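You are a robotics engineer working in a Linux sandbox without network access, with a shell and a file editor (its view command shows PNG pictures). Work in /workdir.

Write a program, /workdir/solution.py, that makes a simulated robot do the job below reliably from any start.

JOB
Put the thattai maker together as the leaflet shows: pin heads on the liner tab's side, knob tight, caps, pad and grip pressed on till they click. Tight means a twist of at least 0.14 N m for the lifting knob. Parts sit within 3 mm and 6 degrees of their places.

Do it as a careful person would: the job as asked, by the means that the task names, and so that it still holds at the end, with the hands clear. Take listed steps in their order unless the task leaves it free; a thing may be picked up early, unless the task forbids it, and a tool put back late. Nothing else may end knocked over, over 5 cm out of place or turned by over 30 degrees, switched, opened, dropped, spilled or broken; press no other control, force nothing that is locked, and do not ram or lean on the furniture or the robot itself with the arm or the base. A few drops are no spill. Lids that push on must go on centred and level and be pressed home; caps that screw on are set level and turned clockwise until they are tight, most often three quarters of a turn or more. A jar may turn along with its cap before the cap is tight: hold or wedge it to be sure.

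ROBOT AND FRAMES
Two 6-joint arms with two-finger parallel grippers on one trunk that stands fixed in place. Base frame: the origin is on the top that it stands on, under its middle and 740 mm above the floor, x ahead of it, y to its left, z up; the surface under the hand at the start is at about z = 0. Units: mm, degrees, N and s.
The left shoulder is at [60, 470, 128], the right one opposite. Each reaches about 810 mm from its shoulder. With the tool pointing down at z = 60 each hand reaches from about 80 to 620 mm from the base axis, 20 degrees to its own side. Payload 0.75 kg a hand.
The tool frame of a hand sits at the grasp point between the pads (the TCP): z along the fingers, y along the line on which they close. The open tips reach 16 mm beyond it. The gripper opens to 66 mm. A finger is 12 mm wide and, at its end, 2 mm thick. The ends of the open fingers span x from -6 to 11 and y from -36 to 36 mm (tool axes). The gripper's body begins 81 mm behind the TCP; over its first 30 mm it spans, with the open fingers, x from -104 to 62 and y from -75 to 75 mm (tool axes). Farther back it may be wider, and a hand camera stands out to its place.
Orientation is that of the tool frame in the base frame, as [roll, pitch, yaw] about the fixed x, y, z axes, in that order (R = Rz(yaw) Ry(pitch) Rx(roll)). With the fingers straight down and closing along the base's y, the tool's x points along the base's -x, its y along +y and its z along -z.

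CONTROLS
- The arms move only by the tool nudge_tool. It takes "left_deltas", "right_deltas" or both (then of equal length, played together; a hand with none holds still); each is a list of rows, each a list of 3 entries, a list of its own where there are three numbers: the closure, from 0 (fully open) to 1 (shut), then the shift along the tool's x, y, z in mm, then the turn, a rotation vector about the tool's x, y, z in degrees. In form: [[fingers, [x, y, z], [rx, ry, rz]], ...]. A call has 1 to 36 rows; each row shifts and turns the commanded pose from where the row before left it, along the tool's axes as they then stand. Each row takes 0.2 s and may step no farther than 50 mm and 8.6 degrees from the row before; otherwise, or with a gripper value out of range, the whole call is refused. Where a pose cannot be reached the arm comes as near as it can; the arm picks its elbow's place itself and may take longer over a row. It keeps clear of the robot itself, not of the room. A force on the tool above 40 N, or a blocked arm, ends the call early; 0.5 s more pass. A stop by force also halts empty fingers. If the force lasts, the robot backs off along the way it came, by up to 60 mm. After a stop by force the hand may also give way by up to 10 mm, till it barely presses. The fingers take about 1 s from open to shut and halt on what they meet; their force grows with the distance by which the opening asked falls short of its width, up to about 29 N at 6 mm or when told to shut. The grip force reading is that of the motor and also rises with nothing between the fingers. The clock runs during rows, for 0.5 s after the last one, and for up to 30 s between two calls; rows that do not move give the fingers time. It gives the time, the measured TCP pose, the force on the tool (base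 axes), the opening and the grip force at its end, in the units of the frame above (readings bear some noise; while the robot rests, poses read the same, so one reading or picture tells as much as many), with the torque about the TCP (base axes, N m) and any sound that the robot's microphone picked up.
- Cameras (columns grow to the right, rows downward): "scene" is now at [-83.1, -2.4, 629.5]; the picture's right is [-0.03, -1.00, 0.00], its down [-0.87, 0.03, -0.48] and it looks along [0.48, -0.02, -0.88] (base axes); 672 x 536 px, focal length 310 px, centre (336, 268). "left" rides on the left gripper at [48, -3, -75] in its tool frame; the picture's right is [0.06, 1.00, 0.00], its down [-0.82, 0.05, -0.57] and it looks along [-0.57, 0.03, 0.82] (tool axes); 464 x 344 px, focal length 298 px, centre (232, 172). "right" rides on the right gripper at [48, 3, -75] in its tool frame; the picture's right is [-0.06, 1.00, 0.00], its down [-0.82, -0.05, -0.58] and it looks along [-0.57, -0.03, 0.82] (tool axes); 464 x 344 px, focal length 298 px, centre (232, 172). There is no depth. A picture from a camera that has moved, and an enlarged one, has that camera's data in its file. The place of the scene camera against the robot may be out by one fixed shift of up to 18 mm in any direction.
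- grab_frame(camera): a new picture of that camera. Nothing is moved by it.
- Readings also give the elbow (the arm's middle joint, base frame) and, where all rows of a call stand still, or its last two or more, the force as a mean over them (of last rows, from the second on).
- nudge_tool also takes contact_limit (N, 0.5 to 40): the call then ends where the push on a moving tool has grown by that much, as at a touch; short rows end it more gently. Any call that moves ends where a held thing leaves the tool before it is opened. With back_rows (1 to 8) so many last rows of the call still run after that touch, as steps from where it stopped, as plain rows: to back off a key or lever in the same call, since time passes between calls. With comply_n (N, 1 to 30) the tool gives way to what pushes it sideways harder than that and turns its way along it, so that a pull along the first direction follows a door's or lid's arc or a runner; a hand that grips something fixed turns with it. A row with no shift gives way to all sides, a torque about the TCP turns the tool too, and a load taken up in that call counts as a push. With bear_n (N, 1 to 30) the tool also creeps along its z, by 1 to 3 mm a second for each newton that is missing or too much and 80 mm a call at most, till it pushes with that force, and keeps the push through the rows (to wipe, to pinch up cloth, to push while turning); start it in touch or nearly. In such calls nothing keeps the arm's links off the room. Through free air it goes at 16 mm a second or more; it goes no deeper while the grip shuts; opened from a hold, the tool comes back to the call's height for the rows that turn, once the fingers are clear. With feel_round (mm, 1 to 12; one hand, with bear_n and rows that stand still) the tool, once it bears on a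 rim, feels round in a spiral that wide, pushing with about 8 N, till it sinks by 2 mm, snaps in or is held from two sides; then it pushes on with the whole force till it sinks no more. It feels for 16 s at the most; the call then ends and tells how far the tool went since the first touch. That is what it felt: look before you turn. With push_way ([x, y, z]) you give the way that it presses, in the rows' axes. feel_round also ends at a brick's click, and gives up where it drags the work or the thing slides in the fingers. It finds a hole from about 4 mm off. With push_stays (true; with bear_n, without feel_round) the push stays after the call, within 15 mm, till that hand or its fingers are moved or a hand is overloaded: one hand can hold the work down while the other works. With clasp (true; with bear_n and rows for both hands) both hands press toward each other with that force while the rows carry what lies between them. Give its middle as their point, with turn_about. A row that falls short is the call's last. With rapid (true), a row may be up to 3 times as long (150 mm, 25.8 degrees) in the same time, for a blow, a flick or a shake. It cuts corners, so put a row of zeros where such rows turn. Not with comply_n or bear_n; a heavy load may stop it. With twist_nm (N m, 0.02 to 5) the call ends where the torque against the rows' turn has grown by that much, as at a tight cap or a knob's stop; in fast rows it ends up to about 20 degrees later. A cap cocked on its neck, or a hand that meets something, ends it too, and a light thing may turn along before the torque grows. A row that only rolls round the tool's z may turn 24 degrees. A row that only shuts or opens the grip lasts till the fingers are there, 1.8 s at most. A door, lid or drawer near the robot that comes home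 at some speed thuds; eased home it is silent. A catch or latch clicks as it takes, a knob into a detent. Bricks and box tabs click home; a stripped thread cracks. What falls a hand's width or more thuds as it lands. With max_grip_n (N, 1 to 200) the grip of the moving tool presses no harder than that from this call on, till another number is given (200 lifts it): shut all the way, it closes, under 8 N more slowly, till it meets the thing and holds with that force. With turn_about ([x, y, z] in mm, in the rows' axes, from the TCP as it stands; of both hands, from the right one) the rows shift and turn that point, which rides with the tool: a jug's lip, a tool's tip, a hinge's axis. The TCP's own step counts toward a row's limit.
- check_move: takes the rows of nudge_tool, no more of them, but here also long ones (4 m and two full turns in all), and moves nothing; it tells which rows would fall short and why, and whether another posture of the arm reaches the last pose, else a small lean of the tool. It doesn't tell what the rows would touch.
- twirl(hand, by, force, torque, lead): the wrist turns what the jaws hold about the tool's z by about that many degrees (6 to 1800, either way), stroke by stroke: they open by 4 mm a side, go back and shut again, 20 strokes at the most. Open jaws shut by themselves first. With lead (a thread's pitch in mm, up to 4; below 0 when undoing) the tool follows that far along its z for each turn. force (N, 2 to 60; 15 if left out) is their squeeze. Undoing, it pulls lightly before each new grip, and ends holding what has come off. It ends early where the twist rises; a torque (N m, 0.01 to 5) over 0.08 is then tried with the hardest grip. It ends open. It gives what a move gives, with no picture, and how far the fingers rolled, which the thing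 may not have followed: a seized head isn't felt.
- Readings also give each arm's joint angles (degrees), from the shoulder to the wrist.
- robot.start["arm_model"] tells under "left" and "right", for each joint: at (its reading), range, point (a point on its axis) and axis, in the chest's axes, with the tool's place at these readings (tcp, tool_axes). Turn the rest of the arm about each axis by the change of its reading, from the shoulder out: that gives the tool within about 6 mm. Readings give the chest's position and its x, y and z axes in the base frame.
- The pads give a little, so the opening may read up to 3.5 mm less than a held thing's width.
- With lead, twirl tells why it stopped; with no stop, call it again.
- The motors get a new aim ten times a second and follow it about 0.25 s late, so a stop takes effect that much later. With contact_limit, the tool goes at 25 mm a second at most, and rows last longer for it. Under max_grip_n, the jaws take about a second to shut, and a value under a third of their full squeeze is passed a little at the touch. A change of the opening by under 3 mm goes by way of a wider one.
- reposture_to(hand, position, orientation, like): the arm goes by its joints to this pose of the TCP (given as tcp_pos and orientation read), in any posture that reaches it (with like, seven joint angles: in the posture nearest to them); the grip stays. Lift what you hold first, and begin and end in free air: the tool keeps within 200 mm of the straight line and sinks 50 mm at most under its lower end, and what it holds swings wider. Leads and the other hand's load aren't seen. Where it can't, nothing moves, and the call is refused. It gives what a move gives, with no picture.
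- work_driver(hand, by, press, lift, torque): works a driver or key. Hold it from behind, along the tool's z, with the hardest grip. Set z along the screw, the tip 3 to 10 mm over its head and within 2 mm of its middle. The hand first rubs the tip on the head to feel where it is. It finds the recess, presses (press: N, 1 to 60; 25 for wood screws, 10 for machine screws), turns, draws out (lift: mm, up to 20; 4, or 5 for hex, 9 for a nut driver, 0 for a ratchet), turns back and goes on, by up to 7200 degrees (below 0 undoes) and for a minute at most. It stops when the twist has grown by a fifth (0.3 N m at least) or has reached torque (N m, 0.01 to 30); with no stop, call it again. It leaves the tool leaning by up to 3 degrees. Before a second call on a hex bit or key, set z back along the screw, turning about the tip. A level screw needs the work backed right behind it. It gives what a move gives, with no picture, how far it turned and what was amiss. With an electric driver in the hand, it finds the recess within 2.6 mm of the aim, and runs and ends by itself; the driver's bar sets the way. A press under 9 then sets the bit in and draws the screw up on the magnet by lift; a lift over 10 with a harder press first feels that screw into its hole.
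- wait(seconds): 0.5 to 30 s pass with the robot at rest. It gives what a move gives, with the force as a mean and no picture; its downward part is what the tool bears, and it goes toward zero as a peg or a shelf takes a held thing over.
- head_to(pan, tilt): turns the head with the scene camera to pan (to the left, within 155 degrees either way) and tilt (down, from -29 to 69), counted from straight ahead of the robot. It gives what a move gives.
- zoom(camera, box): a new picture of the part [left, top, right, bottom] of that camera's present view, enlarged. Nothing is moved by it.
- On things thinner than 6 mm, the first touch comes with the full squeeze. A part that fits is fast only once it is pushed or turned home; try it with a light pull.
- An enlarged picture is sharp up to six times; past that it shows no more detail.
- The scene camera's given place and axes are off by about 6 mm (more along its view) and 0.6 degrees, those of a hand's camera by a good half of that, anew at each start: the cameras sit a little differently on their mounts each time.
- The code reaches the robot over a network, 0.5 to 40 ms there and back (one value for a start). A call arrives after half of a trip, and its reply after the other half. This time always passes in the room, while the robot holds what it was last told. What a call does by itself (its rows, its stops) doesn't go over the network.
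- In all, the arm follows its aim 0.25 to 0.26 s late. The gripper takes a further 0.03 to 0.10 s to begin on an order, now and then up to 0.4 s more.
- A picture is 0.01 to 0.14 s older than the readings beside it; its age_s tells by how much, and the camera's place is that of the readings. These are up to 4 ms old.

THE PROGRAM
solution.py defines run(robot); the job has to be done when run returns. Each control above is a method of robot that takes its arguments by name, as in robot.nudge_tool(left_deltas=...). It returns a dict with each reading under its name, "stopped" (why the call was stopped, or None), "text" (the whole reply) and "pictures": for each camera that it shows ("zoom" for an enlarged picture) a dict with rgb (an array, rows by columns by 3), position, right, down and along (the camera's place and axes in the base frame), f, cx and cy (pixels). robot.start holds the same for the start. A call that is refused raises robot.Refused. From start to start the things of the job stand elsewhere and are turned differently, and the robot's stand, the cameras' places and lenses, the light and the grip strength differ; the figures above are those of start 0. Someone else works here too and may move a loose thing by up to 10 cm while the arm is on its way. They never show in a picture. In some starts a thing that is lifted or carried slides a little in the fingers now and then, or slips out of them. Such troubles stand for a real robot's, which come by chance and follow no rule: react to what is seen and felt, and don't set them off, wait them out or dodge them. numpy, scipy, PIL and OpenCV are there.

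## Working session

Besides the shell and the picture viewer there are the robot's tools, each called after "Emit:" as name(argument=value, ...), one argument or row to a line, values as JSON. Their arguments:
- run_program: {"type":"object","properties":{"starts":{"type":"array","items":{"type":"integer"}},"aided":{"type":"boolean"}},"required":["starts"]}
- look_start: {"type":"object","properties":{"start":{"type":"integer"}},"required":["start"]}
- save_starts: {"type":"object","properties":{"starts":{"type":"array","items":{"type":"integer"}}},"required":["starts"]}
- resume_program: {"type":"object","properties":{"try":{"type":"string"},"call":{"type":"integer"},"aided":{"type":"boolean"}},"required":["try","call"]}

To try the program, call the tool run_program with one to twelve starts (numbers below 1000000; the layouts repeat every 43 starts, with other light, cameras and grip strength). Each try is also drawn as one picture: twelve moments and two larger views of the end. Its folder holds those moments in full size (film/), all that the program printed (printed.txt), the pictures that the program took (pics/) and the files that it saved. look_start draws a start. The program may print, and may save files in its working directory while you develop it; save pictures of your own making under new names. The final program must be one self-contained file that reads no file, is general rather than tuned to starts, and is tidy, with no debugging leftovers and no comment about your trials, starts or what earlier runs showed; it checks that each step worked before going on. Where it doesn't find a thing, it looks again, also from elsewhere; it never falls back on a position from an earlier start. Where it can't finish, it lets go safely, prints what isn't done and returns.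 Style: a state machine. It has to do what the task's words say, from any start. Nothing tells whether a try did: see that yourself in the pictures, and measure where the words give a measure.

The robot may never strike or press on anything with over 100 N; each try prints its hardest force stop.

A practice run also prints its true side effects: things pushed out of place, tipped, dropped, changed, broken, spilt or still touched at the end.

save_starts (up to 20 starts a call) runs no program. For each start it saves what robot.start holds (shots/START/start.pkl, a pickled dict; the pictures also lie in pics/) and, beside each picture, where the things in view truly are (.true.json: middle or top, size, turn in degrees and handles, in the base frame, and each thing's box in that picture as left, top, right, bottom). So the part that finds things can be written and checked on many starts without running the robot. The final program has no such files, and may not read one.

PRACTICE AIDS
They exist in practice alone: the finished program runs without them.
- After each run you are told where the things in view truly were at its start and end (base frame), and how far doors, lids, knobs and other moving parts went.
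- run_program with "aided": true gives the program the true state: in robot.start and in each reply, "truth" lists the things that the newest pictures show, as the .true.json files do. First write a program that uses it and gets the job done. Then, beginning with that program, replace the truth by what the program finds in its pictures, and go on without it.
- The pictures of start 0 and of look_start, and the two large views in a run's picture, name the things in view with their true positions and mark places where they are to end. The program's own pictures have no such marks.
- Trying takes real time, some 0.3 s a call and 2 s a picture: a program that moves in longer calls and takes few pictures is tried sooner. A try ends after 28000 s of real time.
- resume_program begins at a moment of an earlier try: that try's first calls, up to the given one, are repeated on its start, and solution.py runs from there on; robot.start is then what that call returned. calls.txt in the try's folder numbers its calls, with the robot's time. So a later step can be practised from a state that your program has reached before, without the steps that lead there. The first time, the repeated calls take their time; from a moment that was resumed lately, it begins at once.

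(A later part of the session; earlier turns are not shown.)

```bash
cd /workdir && cat src/40_belief.py src/50_arm.py
```

```text
# ---------------------------------------------------------------- what is known, and how well

def spread_of(shift, turn, axes=np.eye(3)):
    """Covariance of a twist with these standard deviations along and about the given axes."""
    columns = leeway(shift, turn, axes)
    return columns @ columns.T


def carry_twist(T, pivot):
    """Turns a twist in a pose's own axes into a twist in world axes about a pivot."""
    R = T[:3, :3]
    return np.block([[R, np.radians(np.cross(R.T, pivot - T[:3, 3])).T], [np.zeros((3, 3)), R]])


class Belief:
    """A Kalman filter over the small errors of a tree of frames."""

    def __init__(self):
        self.frames, self.P = [], np.zeros((0, 0))

    def enrol(self, frame, size):
        self.frames.append(frame)
        self.P = np.pad(self.P, (0, size))
        return slice(len(self.P) - size, len(self.P))

    def between(self, frame, other, pivot):
        """How the errors move one frame against another, and the covariance of that motion."""
        H = frame.sensitivity(pivot) - other.sensitivity(pivot)
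        return H, H @ self.P @ H.T

    def absorb(self, H, fit):
        gain = np.linalg.solve(fit.freedom, H @ self.P).T
        self.P -= gain @ (np.eye(6) - fit.spread) @ gain.T
        for frame in self.frames:
            frame.correct(gain[frame.slots] @ fit.amounts)


class Frame:
    """An uncertain pose that rides on its parent."""

    def __init__(self, belief, parent, local, spread):
        self.belief, self.slots = belief, belief.enrol(self, len(spread))
        self.attach(parent, local, spread)

    def attach(self, parent, local, spread):
        self.parent, self.local = parent, local
        self.belief.P[self.slots] = self.belief.P.T[self.slots] = 0
        self.loosen(spread)

    def loosen(self, spread):
        self.belief.P[self.slots, self.slots] += spread

    @property
    def T(self):
        return self.local if self.parent is None else self.parent.T @ self.local

    def own_spread(self, shift, turn, about):
        """A spread along and about the axes of another pose, in this frame's terms."""
        A = carry_twist(inv(self.T) @ about, np.zeros(3))
        return A @ spread_of(shift, turn) @ A.T

    def own_sensitivity(self, pivot):
        return carry_twist(self.T, pivot)

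    def sensitivity(self, pivot):
        H = np.zeros((6, len(self.belief.P))) if self.parent is None else self.parent.sensitivity(pivot)
        H[:, self.slots] = self.own_sensitivity(pivot)
        return H

    def correct(self, step):
        self.local = self.local @ pose(step[:3], rot(step[3:]))


class Hand(Frame):
    """The true tool pose: each joint is off its reading by a fixed offset and by a drift that goes with the posture."""

    OFFSET, DRIFT, DRIFT_RANGE = 2.5, 0.5, 45.0

    def __init__(self, trunk, kinematics, q):
        self.kinematics, self.q, self.anchor, self.errors = kinematics, q, q, np.zeros(12)
        super().__init__(trunk.belief, trunk, kinematics.forward(q), np.diag(np.repeat([self.OFFSET, self.DRIFT], 6) ** 2))

    def kinship(self, q):
        return np.exp(-0.5 * (((q - self.anchor) * (1, 1, 1, 0.7, 0.7, 0.4) / self.DRIFT_RANGE) ** 2).sum())

    def error_at(self, q):
        return self.errors[:6] + self.errors[6:] * self.kinship(q)

    def chain(self, q):
        """The true tool pose and joint points for these readings."""
        T, points, _ = self.kinematics.chain(q + self.error_at(q))
        return self.parent.T @ T, apply(self.parent.T, points)

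    def readings_for(self, T):
        """The joint readings at which the tool truly has this pose, or None."""
        true = self.kinematics.inverse(inv(self.parent.T) @ T)
        if true is None:
            return None
        q = true - self.error_at(true - self.errors[:6])
        return q if ((q > JOINT_RANGE[:, 0]) & (q < JOINT_RANGE[:, 1])).all() else None

    def read(self, q):
        self.q = q
        self.correct(0.0)

    def age(self):
        """Forgets the drift as far as the posture has changed."""
        keep = np.repeat([1.0, self.kinship(self.q)], 6)
        self.errors, self.anchor = self.errors * keep, self.q
        self.belief.P[self.slots] *= keep[:, None]
        self.belief.P[:, self.slots] *= keep
        self.loosen(np.diag((1 - keep ** 2) * self.DRIFT ** 2 + np.repeat([0, 0.02 ** 2], 6)))

    def own_sensitivity(self, pivot):
        J = carry_twist(pose(self.T[:3, 3]), pivot) @ self.kinematics.jacobian(self.q + self.error_at(self.q))
        return np.hstack([J, J])

    def correct(self, step):
        self.errors = self.errors + step
        self.local = self.kinematics.forward(self.q + self.error_at(self.q))


class Part(Frame):
    """One piece of the kit. It has no parent while its whereabouts are unknown."""

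    def __init__(self, belief, kind):
        super().__init__(belief, None, np.eye(4), np.zeros((6, 6)))
        self.kind, self.shape = kind, SHAPES[kind]

    @property
    def known(self):
        return self.parent is not None and getattr(self.parent, "known", True)

    @property
    def body(self):
        return self.shape, self.T

    @property
    def middle(self):
        return apply(self.T, self.shape.middle)

    def put(self, parent, T, shift, turn, about=None):
        """Takes the part to be at a world pose, give or take, from now on riding on the parent."""
        self.attach(parent, inv(parent.T) @ T, 0.0)
        self.loosen(self.own_spread(shift, turn, pose(self.middle) if about is None else about))

    def lose(self):
        self.attach(None, self.T, 0.0)


# ---------------------------------------------------------------- cameras and arms

class Setback(Exception):
    """A step did not go as planned; the state machine takes stock and tries again."""


class Camera:
    def __init__(self, robot, name, frame):
        self.robot, self.name, self.frame = robot, name, frame
        self.lens = View(robot.start["pictures"][name])

    def view(self, centre=None, radius=None):
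        """A new picture, enlarged to a sphere if one is given; None if that is out of sight."""
        lens = self.lens
        lens.T = self.frame.T
        if centre is not None:
            pixel, depth = lens.project(centre)
            if depth < 30 or not lens.contains(pixel, -0.7 * radius * lens.f / depth):
                return None
            half = lens.size * max(radius * lens.f / depth / lens.size[1], 1 / 12)
            if half[0] < 0.47 * lens.size[0]:
                pixel = np.clip(pixel, half, lens.size - half)
                reply = self.robot.zoom(camera=self.name, box=[int(v) for v in np.rint(np.r_[pixel - half, pixel + half])])
                return View(reply["pictures"]["zoom"], lens.T)
        return View(self.robot.grab_frame(camera=self.name)["pictures"][self.name], lens.T)


def line(start, end, step=25.0):
    """Poses along a straight way, without its start."""
    distance, angle = gap(start, end)
    count = int(max(1, np.ceil(distance / step), np.ceil(angle / min(step, 7.0))))
    return [blend(start, end, (k + 1) / count) for k in range(count)]


def play(plans, **options):
    """Plays the commanded poses of one arm or of both together, one to a row; tells whether all were played."""
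    poses = {arm: [arm.command] for arm in plans}
    for arm, commands in plans.items():
        for command in commands:
            poses[arm] += line(poses[arm][-1], command, 45)
    count = max(map(len, poses.values()))
    for first in range(0, count - 1, 36):
        batches = {arm: (way + way[-1:] * count)[first:min(first + 37, count)] for arm, way in poses.items()}
        for arm, batch in batches.items():
            steps = [inv(a) @ b for a, b in zip(batch, batch[1:])]
            options[arm.side + "_deltas"] = [[arm.closure, step[:3, 3].tolist(), rotvec(step).tolist()] for step in steps]
        reply = arm.robot.nudge_tool(**options)
        stopped = reply["stopped"] or "out of reach" in reply["text"]
        for arm, batch in batches.items():
            arm.take_in(reply)
            arm.command = batch[-1]
            if stopped:
                arm.restart()
        if stopped:
            return False
    return True


class Arm:
    """Drives one arm through joint readings; each joint's command leads it by what friction and sag take away."""

    SLACK = vec(0.11, 0.72, 0.42, 0.25, 0.24, 0.05)

    def __init__(self, robot, side, trunk):
        self.robot, self.side, self.kinematics = robot, side, Kinematics(side)
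        self.hand = Hand(trunk, self.kinematics, self.kinematics.inverse(self.read_pose(robot.start)))
        m = self.kinematics.mirror
        mount = Rotation.from_matrix([[-0.06 * m, -0.816, -0.575], [0.998, -0.049 * m, -0.034 * m], [0, -0.576, 0.817]])
        self.camera = Camera(robot, side, Frame(trunk.belief, self.hand, pose((48, 3 * m, -75), mount.as_matrix()), spread_of(3, 0.3)))
        self.closure, self.width, self.force, self.load, self.heard = 0.0, robot.start[side + "_width"], np.zeros(3), None, ""
        self.leads, self.lead_spread = np.r_[np.zeros(6), self.SLACK, np.zeros(6)], np.zeros((18, 18))
        self.unsettle(0.25)
        self.restart()

    @property
    def T(self):
        return self.hand.T

    def read_pose(self, reply):
        return pose(reply[self.side + "_tcp_pos"], Rotation.from_euler("xyz", reply[self.side + "_orientation"], degrees=True).as_matrix())

    def take_in(self, reply):
        self.hand.read(self.kinematics.inverse(self.read_pose(reply)))
        self.width, self.force = reply[self.side + "_width"], vec(*reply[self.side + "_wrist_force"])
        self.heard += reply["text"]

    def bodies(self, q=None, opening=None):
        """Fingers, their roots, palm, forearm and upper arm."""
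        T, joints = self.hand.chain(self.hand.q if q is None else q)
        opening = self.width if opening is None else opening
        limbs = [(LIMB, pose(joints[k], axes_along(joints[k + 1] - joints[k]))) for k in (2, 1)]
        return fingers_at(FINGERS, T, opening) + fingers_at(FINGER_ROOTS, T, opening) + [(PALM, T)] + limbs

    def restart(self):
        """After a stop, the command begins anew about where the arm stands."""
        self.command = self.kinematics.forward(self.hand.q)
        self.leads[12:] = self.lead_spread[12:] = self.lead_spread.T[12:] = 0
        A = carry_twist(self.command, np.zeros(3))
        self.lead_spread[12:, 12:] = A @ spread_of(2.0, 0.5) @ A.T

    def lead_terms(self, q, sense):
        """How sag, friction and a mismatch of the commanded pose add up to each joint's lead."""
        mismatch = np.linalg.solve(self.kinematics.jacobian(q), carry_twist(np.eye(4), self.kinematics.forward(q)[:3, 3]))
        return np.hstack([np.eye(6), np.diag(sense), mismatch])

    def command_for(self, q, sense):
        return self.kinematics.forward(q + self.lead_terms(q, sense) @ self.leads)

    def leaning(self, push, rows=8):
        """Commands that go ever farther beyond where the tool stands, so that it presses."""
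        step = np.linalg.solve(self.kinematics.jacobian(self.hand.q + self.hand.error_at(self.hand.q)), np.r_[push, 0, 0, 0])
        return [self.command_for(self.hand.q + share * step, np.clip(step / 0.3, -1, 1)) for share in np.r_[np.linspace(0, 1, rows), 1]]

    def follow(self, path, free=True, **options):
        """Goes through joint readings, then slackens so that nothing creeps. In free air it learns the leads."""
        start = self.hand.q
        before = ([start] + path)[-2]
        last = np.abs(path[-1] - before).max()
        path = path[:-1] + [path[-1] + (before - path[-1]) * rest / last for rest in (1.0, 0.45, 0.15) if rest < 0.7 * last] + path[-1:]
        senses = [np.clip((q - before) * min(len(path), 8) / 0.08, -1, 1) for before, q in zip([start] + path, path)]
        stages = [(start, senses[0])] + list(zip(path, senses)) + [(path[-1], senses[-1])] * 2 + [(path[-1], np.zeros(6))]
        arrived = play({self: [self.command_for(q, sense) for q, sense in stages]}, **options)
        self.unsettle(0.02 + min(0.2, 0.008 * np.abs(path[-1] - start).max()))
        if arrived and free:
            H = self.lead_terms(path[-1], senses[-1])
            jitter = np.linalg.solve(self.kinematics.jacobian(path[-1]), leeway(0.4, 0.13))
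            stuck = np.diag(np.where(np.abs(senses[-1]) < 1, 1.0, 0.002))
            gain = self.lead_spread @ H.T @ np.linalg.inv(H @ self.lead_spread @ H.T + jitter @ jitter.T + stuck)
            self.leads += gain @ np.clip(path[-1] - self.hand.q, -2.5, 2.5)
            self.leads[6:12] = np.clip(self.leads[6:12], 0.3 * self.SLACK, 1.8 * self.SLACK)
            self.lead_spread -= gain @ H @ self.lead_spread
        return arrived

    def unsettle(self, degrees):
        """Sag and friction may have changed by about this much."""
        self.lead_spread[:12, :12] += np.diag(np.repeat([degrees, 0.3 * degrees], 6) ** 2)

    def joints_along(self, poses):
        path = [self.hand.readings_for(T) for T in poses]
        if any(q is None for q in path):
            raise Setback(f"the {self.side} arm does not reach")
        return path

    def move(self, *targets, step=10.0, free=True, **options):
        """Straight lines through true tool poses."""
        poses = [self.T]
        for target in targets:
            poses += line(poses[-1], target, step)
        return self.follow(self.joints_along(poses[1:]), free, **options)

    def settle(self, target, within=0.6, step=8.0):
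        """Moves to a pose in free air and makes up for what the arm fell short by."""
        for _ in range(4):
            distance, angle = gap(self.T, target)
            if distance < within and angle < within:
                break
            if not self.move(target, step=step):
                raise Setback(f"the {self.side} arm was stopped")

    def jaws(self, opening, rows=1, **options):
        """Opens or shuts the fingers, gradually if over several rows."""
        self.closure = float(np.clip(1 - opening / FULL_OPENING, 0, 1))
        play({self: [self.command] * (rows + 1)}, **options)
```

```bash
cd /workdir && cat src/60_bench.py src/70_moves.py
```

```text
# ---------------------------------------------------------------- seeing the bench

def ramp(value, low, high):
    return np.clip((value - low) / (high - low), 0, 1)


def colour_classes(rgb):
    """How much each pixel looks like each material, from 0 to 1."""
    hue, saturation, value = cv2.split(cv2.cvtColor(rgb.astype(np.float32) / 255, cv2.COLOR_RGB2HSV))

    def tint(middle, width, least):
        return ramp(np.abs(wrap(hue - middle)), width + 6, width) * ramp(saturation, least - 0.1, least) * ramp(value, 0.08, 0.14)

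    return {"teal": tint(177, 22, 0.27), "blue": tint(224, 14, 0.45), "orange": tint(25, 7, 0.66), "red": tint(0, 9, 0.55),
            "brass": tint(47, 9, 0.62), "black": ramp(value, 0.42, 0.26) * ramp(saturation, 0.36, 0.22),
            "metal": ramp(saturation, 0.33, 0.18) * ramp(value, 0.16, 0.26)}


class Plan:
    """The bench as seen from straight above, pieced together from pictures."""

    CELL, LEVEL = 2.0, 22.0
    POINTS = np.stack(np.meshgrid(np.arange(-20, 620, CELL), np.arange(-560, 580, CELL), LEVEL, indexing="ij"), -1)[:, :, 0]

    def __init__(self, views, screens):
        self.eye = views[0].T[:3, 3]
        rgb, self.open = np.zeros(self.POINTS.shape, np.uint8), np.zeros(self.POINTS.shape[:2], bool)
        for view in views:
            pixels, depth = view.project(self.POINTS)
            inside = view.contains(pixels) & (depth > 0)
            rgb[inside] = cv2.remap(cv2.GaussianBlur(view.rgb, (0, 0), 0.8), pixels.astype(np.float32), None, cv2.INTER_LINEAR)[inside]
            self.open |= inside
        self.classes = colour_classes(rgb)
        for shape, T, margin in screens:
            self.blank(shape, T, margin)

    def blank(self, shape, T, margin):
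        self.open[self.open] = ~shape.hides(apply(inv(T), self.at_height(self.POINTS[self.open], 0)), apply(inv(T), self.eye), margin)

    def at_height(self, points, height):
        return self.eye + (points - self.eye) * (self.eye[2] - height) / (self.eye[2] - self.LEVEL)

    def board(self):
        """The pose of the teal board, or None."""
        teal = cv2.morphologyEx((self.classes["teal"] * self.open > 0.5).astype(np.uint8), cv2.MORPH_OPEN, np.ones((3, 3)))
        _, labels, stats, _ = cv2.connectedComponentsWithStats(teal)
        felt = self.at_height(self.POINTS[(teal > 0) & (stats[labels, cv2.CC_STAT_AREA] > 400)], BOARD_TOP)
        if len(felt) < 5000:
            return None
        centre, _, angle = cv2.minAreaRect(felt[:, :2].astype(np.float32))
        return pose((*centre, 0), rot(EZ * ((angle + 45) % 90 - 45)))

    def spots(self, kind, count):
        """Where patches of a kind's colour and size lie, the likeliest first."""
        colour, length, width, _ = LOOKS[kind]
        image = (self.classes[colour] * self.open).astype(np.float32)
        steps = np.arange(-(length // 4) - 8, length // 4 + 9) * self.CELL
        x, y = np.meshgrid(steps, steps, indexing="ij")
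        response = np.zeros_like(image)
        for angle in np.radians(np.arange(0, 180, 5)) if length > width else [0.0]:
            along, across = x * np.cos(angle) + y * np.sin(angle), y * np.cos(angle) - x * np.sin(angle)
            out = np.hypot(np.maximum(np.abs(along) - (length - width) / 2, 0), across) - width / 2
            core, ring = out < -1, (out > 5) & (out < 13)
            response = np.maximum(response, cv2.filter2D(image, -1, core / core.sum() - 0.8 * ring / ring.sum(), borderType=cv2.BORDER_CONSTANT))
        found = []
        while len(found) < count and response.max() > 0.15:
            found.append(self.POINTS[np.unravel_index(response.argmax(), response.shape)])
            response[np.linalg.norm(self.POINTS - found[-1], axis=2) < 0.5 * length + 8] = 0
        return found


def scan(view, shape, poses, reach, screens):
    """Slides each pose over the bench to where its outline meets most edges; the best come first."""
    steps = np.linspace(-reach, reach, 17)
    shifts = np.stack(np.meshgrid(steps, steps, 0.0), -1).reshape(-1, 3)
    ranked = []
    for T in poses:
        points, directions, _ = visible_edges(view, [(shape, T)], screens)
        if len(points) > 8:
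            pixels, normals, flow = image_motion(view, points, directions, T[:3, 3])
            bins = np.round(np.arctan2(normals[:, 1], normals[:, 0]) * 8 / np.pi).astype(int) % 8
            moved = np.clip(np.rint(pixels + (flow[:, :, :3] @ shifts.T).transpose(2, 0, 1)), 0, view.size - 1).astype(int)
            merit = (view.edge_maps(3)[bins, moved[..., 1], moved[..., 0]] - 0.4).sum(1)
            ranked.append((merit.max(), shifted(T, shifts[merit.argmax()])))
    return [T for _, T in sorted(ranked, key=lambda entry: -entry[0])]


class Bench:
    """The robot, the parts, and the looking that keeps track of them."""

    KIT = {"base": "base", "liner": "liner", "plate": "plate", "lever": "lever", "grip": "grip", "low pin": "pin", "high pin": "pin",
           "low cap": "cap", "high cap": "cap", "pad": "pad", "knob": "knob"}
    SEEN = 0.42

    def __init__(self, robot):
        self.robot, self.belief = robot, Belief()
        self.world = Frame(self.belief, None, np.eye(4), np.zeros((6, 6)))
        self.trunk = Frame(self.belief, self.world, np.eye(4), spread_of((10, 10, 2), (0.2, 0.2, 0.7)))
        self.left, self.right = self.arms = [Arm(robot, side, self.trunk) for side in ("left", "right")]
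        self.head = Camera(robot, "scene", Frame(self.belief, self.world, np.eye(4), np.zeros((6, 6))))
        self.parts = {name: Part(self.belief, kind) for name, kind in self.KIT.items()}
        self.base, self.board = self.parts["base"], None

    def other(self, arm):
        return self.right if arm is self.left else self.left

    def resting(self):
        return [part for part in self.parts.values() if part.known and not isinstance(part.parent, Hand)]

    def family(self, part):
        """A part and all that is mounted on it."""
        return [part] + [member for child in self.parts.values() if child.parent is part for member in self.family(child)]

    def ground(self, point):
        return BOARD_TOP if (np.abs(apply(inv(self.board), point)[:2]) < (165, 380)).all() else 0.0

    def screens(self, camera, shown=()):
        """All that may hide the shown parts from a camera."""
        found = [(*part.body, 1.5 if isinstance(part.parent, Hand) else -0.1) for part in self.parts.values() if part.known and part not in shown]
        for arm in self.arms:
            bodies = arm.bodies()
            found += [(*body, 1.0) for body in bodies[:2]] if camera is arm.camera else [(*body, 2.0) for body in bodies]
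        return found + [(FIXTURES, self.trunk.T, 0.0)]

    def observe(self, camera, view, parts, anchor, slack=0.12):
        """Fits parts that ride on one frame to a picture; a good fit corrects the belief. Gives the fit."""
        for arm in self.arms:
            arm.hand.age()
        bodies, screens = [part.body for part in parts], self.screens(camera, parts)
        view.T = camera.frame.T
        points = visible_edges(view, bodies, screens, 8.0)[0]
        if len(points) < 6:
            return None
        pivot, extent = points.mean(0), 2 * points.std(0).max() + 2
        sight = pivot - view.T[:3, 3]
        H, spread = self.belief.between(anchor, camera.frame, pivot)
        blur = spread_of((slack, slack, slack + 0.25 * np.linalg.norm(sight) / extent), np.degrees(2 * slack / extent), axes_along(sight))
        fit = Fit(view, bodies, pivot, np.linalg.cholesky(spread + blur), screens)
        if fit.score > self.SEEN:
            self.belief.absorb(H, fit)
        return fit

    def aim_head(self):
        self.robot.head_to(pan=0, tilt=58)
        T = View(self.robot.grab_frame(camera="scene")["pictures"]["scene"]).T
        self.head.frame.attach(self.world, T, spread_of((0, 0, 10), (0.7, 0.7, 0), T[:3, :3].T))

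    def find_mount(self, arm):
        """Learns from the open fingers where the camera sits on its hand."""
        view = arm.camera.view()
        H, spread = self.belief.between(arm.hand, arm.camera.frame, arm.T[:3, 3])
        fit = Fit(view, arm.bodies(opening=FULL_OPENING)[:2], arm.T[:3, 3], np.linalg.cholesky(spread + spread_of(0.15, 0.1)))
        if fit.score > self.SEEN:
            self.belief.absorb(H, fit)

    def rest_poses(self, kind, plan, spot):
        """The ways a kind of part may lie at a spot of the plan, and whether that is in its cradle."""
        shape = SHAPES[kind]
        for cradle in CRADLES.get(kind, ()):
            middle = plan.at_height(spot, cradle[2])
            if (np.abs(apply(inv(self.board), middle) - cradle)[:2] < (8, 8 + 0.2 * LOOKS[kind][1])).all():
                lying = np.eye(3) if kind == "lever" else rot(EX * 90)
                turns = [self.board[:3, :3] @ rot(EZ * yaw) @ lying for yaw in (0, 180)]
                yield [pose(middle - R @ shape.middle, R) for R in turns], True
        poses = []
        for tilt in LOOKS[kind][3]:
            count = 1 if kind in TURNED and tilt % 180 == 0 else int(np.clip(shape.radius * 1.3, 20, 72))
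            for yaw in np.linspace(0, 360, count, endpoint=False):
                R = rot(EZ * yaw) @ rot(EY * tilt)
                lowest = 0.0 if LOOKS[kind][3] == [0] else (shape.points @ R[2]).min()
                centre = R @ (vec(0, 0, 17 if kind == "base" else 4) if LOOKS[kind][3] == [0] else shape.middle)
                rise = centre[2] - lowest
                poses.append(pose(plan.at_height(spot, self.support(plan, spot, rise) + rise) - centre, R))
        yield poses, False

    def support(self, plan, spot, rise):
        """The height of what a thing seen at a spot lies on."""
        return self.ground(plan.at_height(spot, BOARD_TOP + rise))

    def recognise(self, part, camera, plan, spot):
        """Looks closely at a spot; if the part is there, it is known from then on."""
        shape = part.shape
        view = camera.view(spot, shape.radius + 25)
        if view is None:
            return False
        screens = self.screens(camera)
        for poses, cradled in self.rest_poses(part.kind, plan, spot):
            trials = []
            for T in scan(view, shape, poses, 8 + 0.1 * shape.radius, screens)[:3 if shape.radius > 30 else 8]:
                level = cradled or abs(T[2, 2]) > 0.99
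                for share in (1.0, 0.5):
                    middle = apply(T, shape.middle)
                    freedom = np.c_[leeway((2, 2, 8), 0, axes_along(middle - view.T[:3, 3])),
                                    leeway(0, (*[2.0 if level else 150 / shape.radius] * 2, 150 / shape.radius))]
                    fit = Fit(view, [(shape, T)], middle, freedom * share, screens, search=share == 1)
                    T = fit.motion @ T
                trials.append(((fit.score - 0.4) * fit.count * (1.1 if level else 1), fit.score, level, T))
            if trials:
                _, score, level, T = max(trials, key=lambda trial: trial[0])
                if score > 0.55:
                    self.lay(part, T, view.T[:3, 3], poses, level)
                    self.observe(camera, view, [part], part)
                    return True
        return False

    def lay(self, part, T, eye, poses, level):
        """Puts a part as fitted onto its support: along the line of sight, and level if it nearly is."""
        like = min(poses, key=lambda U: np.linalg.norm(U[2, :3] - T[2, :3]) if part.kind not in TURNED else abs(U[2, 2] - T[2, 2]))
        middle, R = apply(T, part.shape.middle), T[:3, :3]
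        up = R @ like[2, :3]
        level = level and angle_between(up, EZ) < 2.5 + 100 / part.shape.radius
        if level:
            R = rot(unit(np.cross(up, EZ)) * angle_between(up, EZ)) @ R
        middle = eye + (middle - eye) * (apply(like, part.shape.middle)[2] - eye[2]) / (middle[2] - eye[2])
        part.put(self.world, pose(middle - R @ part.shape.middle, R), (8, 8, 0.2 if level else 4), (0.1, 0.1, 4) if level else 5)

    def survey(self, camera=None):
        """Checks the loose parts against new pictures and searches for those whose place is unknown."""
        camera = camera or self.head
        views = [camera.view(vec(280, y, 0), 290) for y in (-250, 250)] if camera is self.head else [camera.view()]
        for part in self.resting():
            if part.parent is self.world:
                fits = [self.observe(camera, view, self.family(part), part, 0.5) for view in views]
                fit = max((fit for fit in fits if fit), key=lambda fit: fit.count, default=None)
                if fit and fit.score < self.SEEN:
                    part.lose()
        plan = Plan(views, [(shape, T, 3.0) for shape, T, _ in self.screens(camera)])
        if self.board is None:
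            self.board = plan.board()
        if self.board is None:
            raise Setback("the parts board is not in sight")
        plan.blank(LEAFLET, self.board, -15.0)
        for part in self.parts.values():
            if part.parent is None and any(self.recognise(part, camera, plan, spot) for spot in plan.spots(part.kind, 4)):
                plan.blank(*part.body, 3.0)


# ---------------------------------------------------------------- getting about

def joint_line(start, end):
    """Joint waypoints, eased in and out."""
    count = int(np.ceil(max(np.abs(end - start)[:3].sum() / 4.0, np.abs(end - start).max() / 5.0, 1)))
    shares = np.arange(1, count + 1) / count
    return [start + (end - start) * (s - 0.6 * np.sin(2 * np.pi * s) / (2 * np.pi)) for s in shares]


class Mover(Bench):
    def room(self, arm, q, opening=None, ignore=(), alone=False):
        """The clearance of an arm and its load in a posture, up to 25 mm."""
        T, joints = arm.hand.chain(q)
        if joints[2, 1] > ELBOW_LIMIT:
            return -1.0
        bodies = arm.bodies(q, opening)
        hand = bodies[:5] + ([(arm.load.shape, T @ arm.load.local)] if arm.load and arm.load not in ignore else [])
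        things = [part.body for part in self.resting() if part not in ignore] + [(s, self.trunk.T) for s in (FIXTURES, WALL)]
        things += [(TABLE, np.eye(4))] + ([] if self.board is None else [(BOARD, self.board), (LEAFLET, self.board)])
        least = clearance(hand, things)
        return least if alone else min(least, clearance(hand + bodies[5:], self.other(arm).bodies()))

    def strain(self, arm, T):
        """How awkward a tool pose is for an arm: 0 at ease, infinite out of reach."""
        q = arm.hand.readings_for(T)
        if q is None or arm.hand.chain(q)[1][2, 1] > ELBOW_LIMIT:
            return np.inf
        margins = np.minimum(q - JOINT_RANGE[:, 0], JOINT_RANGE[:, 1] - q)
        return float((np.maximum(0, 1 - margins / 20) ** 2).sum())

    def route(self, arm, target, ignore=()):
        """A clear way to a tool pose through the joints, over the top if need be; or None."""
        start, goal = arm.hand.q, arm.hand.readings_for(target)
        if goal is None:
            return None
        ends = [self.room(arm, q, ignore=ignore) for q in (start, goal)]
        if ends[1] < 3:
            return None
        needed = min(15.0, min(ends) - 2)
        low = min(arm.T[2, 3], target[2, 3])
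        for height in (low, low + 40, low + 80, low + 130, low + 190):
            up, down = ([arm.hand.readings_for(U) for U in line(T, shifted(T, EZ * (height - T[2, 3])))] if height > T[2, 3] + 5 else []
                        for T in (arm.T, target))
            up, down = [start] + [q for q in up if q is not None], [q for q in down[::-1] if q is not None] + [goal]
            for drawn_in in (0, 1):
                via = (up[-1] + down[0]) / 2
                via[1:3] = np.clip(via[1] - 20, -10, None), via[2] + 12
                middle = joint_line(up[-1], via) + joint_line(via, down[0]) if drawn_in else joint_line(up[-1], down[0])
                path = up[1:] + middle + down[1:]
                if all(self.room(arm, q, ignore=ignore) >= needed for q in path):
                    return path
        return None

    def travel(self, arm, target, ignore=()):
        path = self.route(arm, target, ignore)
        if path is None and not self.parked(self.other(arm)):
            self.park(self.other(arm))
            path = self.route(arm, target, ignore)
        if path is None:
            raise Setback(f"there is no clear way for the {arm.side} arm")
        if not arm.follow(path):
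            raise Setback(f"the {arm.side} arm was stopped on its way")

    def parking(self, arm):
        m = arm.kinematics.mirror
        return pose((330, -15 - 435 * m, 250), hand_axes(20 * m))

    def parked(self, arm):
        return gap(arm.T, self.parking(arm))[0] < 40

    def park(self, arm):
        if not self.parked(arm):
            path = self.route(arm, self.parking(arm))
            if path is None or not arm.follow(path):
                raise Setback(f"the {arm.side} arm cannot get out of the way")

    def look(self, camera, centre=None, radius=None, parts=(), bearings=False):
        """Takes a picture and fits the given parts, each with what it carries; gives their fits.
        With bearings, the camera first finds itself from all that lies in view."""
        view = camera.view(centre, radius)
        if view is None:
            return [None] * len(parts)
        if bearings:
            self.observe(camera, view, self.resting(), self.world, 0.6)
        return [self.observe(camera, view, self.family(part), part) for part in parts]

    def calibrate(self, arm):
        """Learns an arm's joint errors by looking at the parts from a few sides."""
        m, good = arm.kinematics.mirror, 0
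        for x, y, facing, lean in ((-20, 170, 90, 0), (-60, 150, 20, -10), (40, 190, 150, 0), (-60, 260, 70, 15), (0, 110, 110, -10)):
            target = pose(apply(self.board, (x, -m * y, 170)), hand_axes(m * facing, lean))
            if good < 3 and self.strain(arm, target) < 1:
                self.travel(arm, target)
                view = arm.camera.view()
                fits = [self.observe(arm.camera, view, self.resting(), self.world, slack) for slack in (2.0, 0.6)]
                good += bool(fits[1] and fits[1].score > 0.55)
        self.park(arm)
        if good < 2:
            raise Setback(f"the {arm.side} hand's camera does not find the parts")
```

```bash
cd /workdir && cat src/80_handling.py dev/log.py dev/common.py dev/t5.py; cat tools/build.sh tools/lg.sh
```

```text
# ---------------------------------------------------------------- picking up, lining up, letting go

class Grasp:
    """A pinch at a point of a part: the camera looks `forward`, the fingers point `down` and lean forward."""

    def __init__(self, point, forward, down, lean, depth, width, cost=0.0, across=TIP_X):
        R = np.column_stack([-forward, np.cross(forward, down), down]) @ rot(EY * -lean)
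        self.pinch = pose((across, 0, TIP_Z - depth))
        self.tool = pose(point, R) @ inv(self.pinch)
        self.width, self.cost = width, cost


def spun(seat, tool, wanted):
    """The seat of a turned part, spun so that the tool that holds it has nearly the wanted axes."""
    M = tool[:3, :3] @ wanted.T @ seat[:3, :3]
    return seat @ pose(rotation=rot(EZ * heading((M[0, 0] + M[1, 1], M[0, 1] - M[1, 0]))))


class Handler(Mover):
    GAPE = 14.0

    def best_grasp(self, arm, part, options):
        """The easiest (cost, grasp, later tool poses, anything) option with room for the fingers, or None."""
        rated, at_pick = [], {}
        for option in options:
            cost, grasp, later = option[:3]
            T = part.T @ grasp.tool
            if grasp not in at_pick:
                at_pick[grasp] = self.strain(arm, T) + self.strain(arm, shifted(T, EZ * 45))
            if at_pick[grasp] < np.inf:
                rated.append((cost + grasp.cost + at_pick[grasp] + sum(self.strain(arm, U) for U in later), option))
        best, rooms = (np.inf, None), {}
        for cost, option in sorted(rated, key=lambda entry: entry[0]):
            if cost >= best[0]:
                break
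            grasp = option[1]
            if grasp not in rooms:
                T = part.T @ grasp.tool
                rooms[grasp] = min(self.room(arm, arm.hand.readings_for(shifted(T, EZ * up)), min(grasp.width + self.GAPE, FULL_OPENING),
                                             self.family(part), alone=True) for up in (0, 20, 45))
            cost += max(0, 1 - rooms[grasp] / 6)
            if rooms[grasp] > 0.5 and cost < best[0]:
                best = cost, option
        return best[1]

    def confirm(self, arm, part):
        """Looks through the hand's camera; a part that is not where it was is given up as moved."""
        fit, = self.look(arm.camera, parts=[part], bearings=True)
        if fit is None or fit.score < self.SEEN:
            part.lose()
            raise Setback(f"the {part.kind} is not where it was")

    def pick(self, arm, part, grasp, lift=45.0):
        if arm.closure > 0:
            arm.jaws(FULL_OPENING)
        self.travel(arm, shifted(part.T @ grasp.tool, EZ * 45))
        part.loosen(part.own_spread((0.7, 0.7, 0.2), (0, 0, 0.5), pose(part.middle)))
        self.confirm(arm, part)
        arm.closure = max(0.0, 1 - (grasp.width + self.GAPE) / FULL_OPENING)
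        arm.settle(shifted(part.T @ grasp.tool, EZ * 22), 2.5)
        self.confirm(arm, part)
        arm.settle(part.T @ grasp.tool, 1.2, 5.0)
        arm.jaws(0)
        self.hold(arm, part, grasp)
        self.check_hold(arm)
        if lift:
            arm.move(shifted(arm.T, EZ * lift), step=6.0)
            self.check_hold(arm)

    def hold(self, arm, part, grasp):
        """The shut fingers centre a part and square it to themselves."""
        offset = (inv(arm.T) @ part.T @ grasp.tool)[:3, 3] * (1, 0, 1)
        part.put(arm.hand, arm.T @ pose(offset) @ inv(grasp.tool), (1, 0.3, 1), (2, 3, 1.5), arm.T @ grasp.pinch)
        arm.load, arm.grasp = part, grasp
        arm.unsettle(0.3)

    def check_hold(self, arm):
        if not -3.8 < arm.width - arm.grasp.width < 3:
            part, arm.load = arm.load, None
            part.lose()
            raise Setback(f"the {arm.side} hand does not hold the {part.kind}")

    def release(self, arm, parent, rise=45.0):
        part, arm.load = arm.load, None
        part.put(parent, part.T, 1.0, 1.5)
        arm.jaws(arm.width + 6)
        arm.jaws(arm.grasp.width + self.GAPE)
        arm.unsettle(0.3)
        if rise:
            arm.move(shifted(arm.T, EZ * rise), step=6.0)

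    def watch(self, worker, focus, last):
        """Brings the idle hand's camera to where it sees the held part from the side, clear of the worker's way."""
        arm, part = self.other(worker), worker.load
        m, ahead = arm.kinematics.mirror, worker.bodies(worker.joints_along([last])[0])
        screens = [(*body, 2.0) for body in worker.bodies()] + [(*other.body, 0.0) for other in self.resting()]
        lens, rated = arm.camera.lens, []
        for facing, lean, distance in itertools.product((90, 65, 115, 40, 140), (35, 22), (210, 260)):
            R = hand_axes(m * facing, lean)
            T = pose(focus - R @ apply(arm.camera.frame.local, EZ * distance), R)
            if self.strain(arm, T) < 0.5:
                lens.T = T @ arm.camera.frame.local
                points = visible_edges(lens, [part.body], screens, 300 / distance)[0]
                near = (np.linalg.norm(points - focus, axis=1) < 60).sum()
                rated.append((near * (1 - abs(facing - 90) / 250) * (1 + lean / 200) * (1 - distance / 1000), T))
        for _, T in sorted(rated, key=lambda entry: -entry[0]):
            q = arm.hand.readings_for(T)
            if self.room(arm, q, FULL_OPENING) > 12 and clearance(arm.bodies(q, FULL_OPENING), ahead) > 15:
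                path = self.route(arm, T)
                if path:
                    arm.closure = 0.0
                    return arm.follow(path)
        return False

    def inspect(self, part, host, focus, radius, arms):
        """Looks at a part and its host from all sides; gives how well each of the two was seen."""
        fits = []
        for camera in [arm.camera for arm in arms] + [self.head]:
            fits.append(self.look(camera, focus, radius, [self.base, part]))
        return [sum(f.score * f.count for f in column if f) / (1 + sum(f.count for f in column if f)) for column in zip(*fits)]

    def tool_for(self, arm, goal):
        """The tool pose that gives the held part a pose; a turned part keeps its spin."""
        tool = inv(arm.load.local)
        return (spun(goal, tool, arm.T[:3, :3]) if arm.load.kind in TURNED else goal) @ tool

    def misfit(self, part, goal, point):
        """How far a point of a part is from where it should be, and the part's angle from its goal."""
        angle = angle_between(part.T[:3, 2], goal[:3, 2]) if part.kind in TURNED else gap(part.T, goal)[1]
        return apply(part.T, point) - apply(goal, point), angle

    def line_up(self, arm, host, local, point, radius, arms, within=0.7):
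        """Brings the held part to a pose against its host, by sight."""
        part = arm.load
        for attempt in range(5):
            self.check_hold(arm)
            seen = self.inspect(part, host, apply(host.T @ local, point), radius, arms)
            miss, angle = self.misfit(part, host.T @ local, point)
            dbg('LINE', part.kind, np.round(seen, 2), miss, round(angle, 2), 'inhand', (inv(arm.grasp.pinch) @ part.local @ arm.grasp.tool @ arm.grasp.pinch)[:3, 3], rotvec(part.local @ arm.grasp.tool), 'sd', np.sqrt(np.diag(self.belief.between(part, host, apply(part.T, point))[1])))
            if attempt and np.linalg.norm(miss) < 1.5 + within and angle < 1.2:
                break
            arm.settle(self.tool_for(arm, host.T @ local), 1.2, 4.0)

# ---- DEV
import time,pickle,os,traceback
np.set_printoptions(precision=2,suppress=True,linewidth=200)
_LOG=open('log.txt','w');_ST=dict(n=0,clock=0,truth={},k=0)
def dbg(*a):
    print(f"[{_ST['n']} {_ST['clock']:.0f}s]",*a,file=_LOG);_LOG.flush()
class Spy:
    def __init__(s,r): s._r=r;s.start=r.start;s.Refused=r.Refused
    def __getattr__(s,k):
        f=getattr(s._r,k)
        def g(**kw):
            _ST['n']+=1
            r=f(**kw);_ST['clock']=r.get('clock',_ST['clock'])
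            if 'truth' in r and r['truth']: _ST['truth']=r['truth']
            if k not in('zoom','grab_frame'):
                t=[l for l in r['text'].split('\n') if l and not l.startswith(('clock','left_','right_','chest','head ','left joints allow','right joints allow'))]
                t=' '.join(t)
                if r['stopped'] or k not in('nudge_tool','wait','head_to') or len(t)>0: dbg('  >>',k,'stopped=',r['stopped'],t[:400])
            return r
        return g
def ovl(view,bodies,screens,flip):
    im=view.rgb.copy()
    im=(255*(im/255.)**.75).astype(np.uint8)
    X=visible_edges(view,bodies,screens,4.0)[0]
    for u,v in np.rint(view.project(X)[0]).astype(int): im[v,u]=(255,0,255)
    return im[::-1,::-1] if flip else im
_obs=Bench.observe
def observe(self,camera,view,parts,anchor,slack=.12,**k):
    t=time.process_time();fit=_obs(self,camera,view,parts,anchor,slack,**k)
    name='all' if anchor is self.world else parts[0].kind
    if fit is None: dbg('   obs',camera.name,name,'none');return fit
    dbg('   obs',camera.name,name,f'{fit.score:.2f} n{fit.count}',fit.freedom@fit.amounts,f'a{np.linalg.norm(fit.amounts):.1f} {time.process_time()-t:.1f}s')
    view.T=camera.frame.T
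    with open('views.pkl','ab') as f: pickle.dump(dict(n=_ST['n'],cam=camera.name,T=view.T,f=view.f,c=view.centre,name=name,score=fit.score,bodies=[(p.kind,p.T) for p in self.parts.values() if p.known],hands=[(a.T,a.width) for a in self.arms],vn=view.n),f)
    return fit
Bench.observe=observe
_view=Camera.view
def view(self,*a,**k):
    v=_view(self,*a,**k)
    if v is not None: v.n=_ST['n']
    return v
Camera.view=view
_follow=Arm.follow
def follow(self,path,free=True,**k):
    ok=_follow(self,path,free,**k);A=self.kinematics.forward(path[-1]);B=self.kinematics.forward(self.hand.q)
    dbg('   mv',self.side[0],len(path),'' if free else 'C',self.T[:3,3].round(1),'err',B[:3,3]-A[:3,3],'dq',self.hand.q-path[-1],'F',self.force,'w',self.width,'' if ok else 'STOP')
    return ok
Arm.follow=follow
KIND={'hinged base':'base','liner disc':'liner','top plate':'plate','lever arm':'lever','hinge pin':'pin','pin cap':'cap','lifting knob':'knob','pressure pad':'pad','hand grip':'grip','teal parts board':'board'}
def desc(p):
    T=p.T
    return f"{p.middle.round(1)} "+(f"tilt {angle_between(T[:3,2],EZ):.0f} hd {heading(T[:3,2]):.0f}" if p.kind in TURNED else f"yaw {heading(T[:3,0]):.1f} tilt {angle_between(T[:3,2],EZ):.1f}")
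def start(robot):
    robot=Spy(robot);J=Handler(robot)
    for a in J.arms: J.park(a)
    J.aim_head();J.survey()
    dbg([n for n,p in J.parts.items() if not p.known])
    for a in J.arms: J.find_mount(a);J.calibrate(a)
    return J
def rel(p,h,L=np.eye(4)):
    D=inv(h.T)@p.T;return f"{p.kind} at {D[:3,3]-L[:3,3]} rot {rotvec(D[:3,:3]@L[:3,:3].T)}"
def after(J,a,p,h,L,arms):
    f=apply(h.T@L,p.shape.middle)
    for c in [x.camera for x in arms]+[J.head]:
        v=c.view(f,p.shape.radius+40)
        if v is None: continue
        J.observe(c,v,[m for m in J.family(J.base) if m is not p],J.base);J.observe(c,v,[p],p)
    dbg('AFTER',rel(p,h,L),'base',desc(J.base),[(t['centre'],t['yaw'],t['tilt']) for t in _ST['truth'] if KIND.get(t['name']) in(p.kind,'base')])
def shake(J): J.base.loosen(spread_of((1.5,1.5,0),(0,0,1)))
def carry(J,a,p,g,h,L,way,off,pt,rad,wanted=None,watch=True):
    dbg('=====',p.kind)
    J.pick(a,p,g)
    if wanted is not None: L=inv(h.T)@spun(h.T@L,g.tool,wanted)
    J.travel(a,shifted(h.T@shifted(L,-way*(off+8))@g.tool,EZ*(10 if way[2] else 0)))
    p.loosen(p.own_spread((1.5,.2,1.5),(2,4,1),a.T@g.pinch))
    arms=[a]
    if watch and J.watch(a,apply(h.T@shifted(L,-way*off),pt),h.T@L@g.tool): arms.append(J.other(a))
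    for x in arms: J.look(x.camera,bearings=True)
    J.line_up(a,h,shifted(L,-way*off),pt,rad,arms)
    return L,arms
def dn(p): return unit(p.T[2,:3]*(-1,-1,0))
def loose(J,a,p,g): shake(J);p.loosen(p.own_spread((.7,.2,.7),(1,3,1),a.T@g.pinch))
def brace(J,a,pt,way,opts):
    best=None
    for f,l in opts:
        R=hand_axes(f,l);T=pose(pt-R@vec(-1,0,TIP_Z),R);s=J.strain(a,T)
        if s<np.inf:
            r=clearance(a.bodies(a.hand.readings_for(T),0),J.other(a).bodies(),40);s+=max(0,30-r)/10
            dbg('brace',f,l,round(s,2),round(r),a.hand.readings_for(T))
            if best is None or s<best[0]: best=s,T
    T=best[1];H=inv(J.base.T)@T;J.travel(a,shifted(T,-way*25+EZ*10));J.look(a.camera,parts=[J.base],bearings=True);a.jaws(0);T=J.base.T@H
    a.settle(shifted(T,-way*8),1.5,4);a.move(T,step=2,free=False)
def squeeze(J,pushes,amounts,chk):
    for d in amounts:
        for a in pushes: a.heard=''
        play({a:a.leaning(w*d) for a,w in pushes.items()})
        dbg('PRESS',d,[(a.side[0],a.T[:3,3].round(1),a.force,a.width,(a.hand.q-a.kinematics.inverse(a.command))) for a in pushes])
        play({a:[a.command_for(a.hand.q,np.zeros(6))] for a in pushes});chk()
        if 'click' in a.heard: break
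def hinge(J,H,pin,cap,lean):
    B=J.base;R,Lf=J.right,J.left
    p=pin;g=Grasp((0,0,10),-EZ,dn(p),lean,6,18)
    Lp,arms=carry(J,R,p,g,B,pose(H+EX*FORK_HALF,axes_along(EX)),-EX,59,-EZ*54,60,hand_axes(90,lean))
    J.park(Lf);arms=[R]
    for z in(40,0):
        R.move(J.tool_for(R,B.T@shifted(Lp,EX*z)),step=2,free=False);loose(J,R,p,g);after(J,R,p,B,Lp,arms)
    J.release(R,B);J.park(R)
    p=cap;g=Grasp((0,0,10),-EZ,dn(p),30,6,18)
    L,arms=carry(J,Lf,p,g,B,pose(H-EX*FORK_HALF,axes_along(-EX)),EX,18,EZ*0,45,hand_axes(-90,30))
    Lf.move(J.tool_for(Lf,B.T@shifted(L,-EX*5)),step=1.5,free=False);loose(J,Lf,p,g);after(J,Lf,p,B,L,arms)
    w=B.T[:3,0];brace(J,R,apply(pin.T,EZ*16),-w,[(90,45),(110,45),(110,40),(130,40)])
    def chk(): loose(J,Lf,p,g);after(J,Lf,p,B,L,[Lf]);pin.loosen(spread_of((0,0,2),0));after(J,Lf,pin,B,Lp,[R])
    squeeze(J,{Lf:w,R:-w},(5,8,11,14,18,22),chk)
    R.move(shifted(R.T,w*30));J.park(R);J.release(Lf,B);J.park(Lf);after(J,Lf,p,B,L,[])
def run(robot):
    J=start(robot);P=J.parts;B=J.base;R,Lf=J.right,J.left
    p=P['liner'];g=Grasp((98,0,12),EY,-EZ,0,7.5,4)
    L,arms=carry(J,R,p,g,B,pose(EZ*BASE_TOP),-EZ,18,vec(0,0,0),115,watch=False)
    R.move(J.tool_for(R,B.T@L),step=2,free=False);J.release(R,B);after(J,R,p,B,L,arms);J.park(R)
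    p=P['plate'];g=Grasp((0,15,16),EY,-EZ,20,4,9)
    L,arms=carry(J,Lf,p,g,B,pose(LOW_HINGE-KNUCKLE),-EZ,23,KNUCKLE,90)
    for z in(14,0):
        Lf.move(J.tool_for(Lf,B.T@shifted(L,EZ*z)),step=1.5,free=False);loose(J,Lf,p,g);after(J,Lf,p,B,L,arms)
    J.release(Lf,B);after(J,Lf,p,B,L,arms);J.park(Lf)
    pins=sorted((P['low pin'],P['high pin']),key=lambda p:-p.middle[1]);caps=sorted((P['low cap'],P['high cap']),key=lambda p:-p.middle[0])
    hinge(J,LOW_HINGE,pins[0],caps[0],25)
    H=P['plate'];p=P['knob'];g=Grasp((0,0,21),unit(p.T[:3,:3].T@vec(.3,-1,0)*(1,1,0)),-EZ,0,9,28,across=0)
    L,arms=carry(J,Lf,p,g,H,pose(KNOB_SEAT),-EZ,15,EZ*0,50,hand_axes(-50,0))
    for z in(7,4,1):
        Lf.move(J.tool_for(Lf,H.T@shifted(L,EZ*z)),step=1.5,free=False);loose(J,Lf,p,g);after(J,Lf,p,H,L,arms)
    J.park(R)
    for k in range(4):
        r=J.robot.twirl(hand='left',by=360,force=25,torque=.18,lead=1.5);Lf.take_in(r);Lf.restart();dbg('TW',Lf.T[:3,3],Lf.hand.q,Lf.width,r['left_moment']);after(J,Lf,p,H,L,[])
        if 'twist' in r['text'] and k>1: break
    Lf.load=None;p.put(H,H.T@L,1,1);Lf.jaws(45);Lf.move(shifted(Lf.T,EZ*45));after(J,Lf,p,H,L,[Lf])
    p=P['pad'];g=Grasp((0,0,8),unit(p.T[:3,:3].T@vec(1,-.3,0)*(1,1,0)),-EZ,0,4.5,22)
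    L,arms=carry(J,Lf,p,g,H,pose(PAD_SEAT),-EZ,14,EZ*0,50,hand_axes(0,0))
    for z in(6,2):
        Lf.move(J.tool_for(Lf,H.T@shifted(L,EZ*z)),step=1.5,free=False);loose(J,Lf,p,g);after(J,Lf,p,H,L,arms)
    def chk(): loose(J,Lf,p,g);after(J,Lf,p,H,L,arms)
    squeeze(J,{Lf:-EZ},(5,9,13,18,24,30),chk)
    J.park(R);J.release(Lf,H);after(J,Lf,p,H,L,[Lf]);J.park(Lf)
    p=P['lever'];g=Grasp((0,60,0),-EY,-EZ,0,4.5,14)
    L,arms=carry(J,R,p,g,B,pose(HIGH_HINGE),-EZ,26,EZ*0,80)
    for z in(15,-.5):
        R.move(J.tool_for(R,B.T@shifted(L,EZ*z)),step=1.5,free=False);loose(J,R,p,g);after(J,R,p,B,L,arms)
    J.park(Lf);J.release(R,B);after(J,R,p,B,L,[R])
    hinge(J,HIGH_HINGE,pins[1],caps[1],10)
    H=p;p=P['grip'];g=Grasp((0,0,45),-EZ,dn(p),0,7,22)
    L,arms=carry(J,Lf,p,g,H,pose(EY*116.5,axes_along(EY)),-EY,61,EZ*0,70,rot(EX*-38)@hand_axes(180,0))
    J.park(R)
    for z in(45,25,12):
        Lf.move(J.tool_for(Lf,H.T@shifted(L,EY*z)),step=2,free=False);loose(J,Lf,p,g);after(J,Lf,p,H,L,[Lf])
    w=B.T[:3,1];brace(J,R,apply(B.T,(0,-100,38)),w,[(20,35),(40,38)])
    def chk(): loose(J,Lf,p,g);after(J,Lf,p,H,L,[Lf])
    squeeze(J,{Lf:-w,R:w*.7},(5,5,8,11,14,18,22),chk)
    R.move(shifted(R.T,-w*30));J.park(R);J.release(Lf,H,0);Lf.move(Lf.T@pose(-EZ*45));J.park(Lf);after(J,Lf,p,H,L,[])
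#!/bin/bash
# build.sh [dev files...]
cd /workdir
cat src/*.py "$@" > solution.py
python3 -m py_compile solution.py && rm -rf __pycache__ && wc -l solution.py
#!/bin/bash
# lg.sh run pattern [width]
grep -E "$2" /workdir/runs/$1/log.txt | sed 's/dq \[[^]]*\]//; s/  */ /g; s/\[ /[/g; s/array//g; s/\.0\([],)]\)/\1/g' | cut -c1-${3:-220}
```

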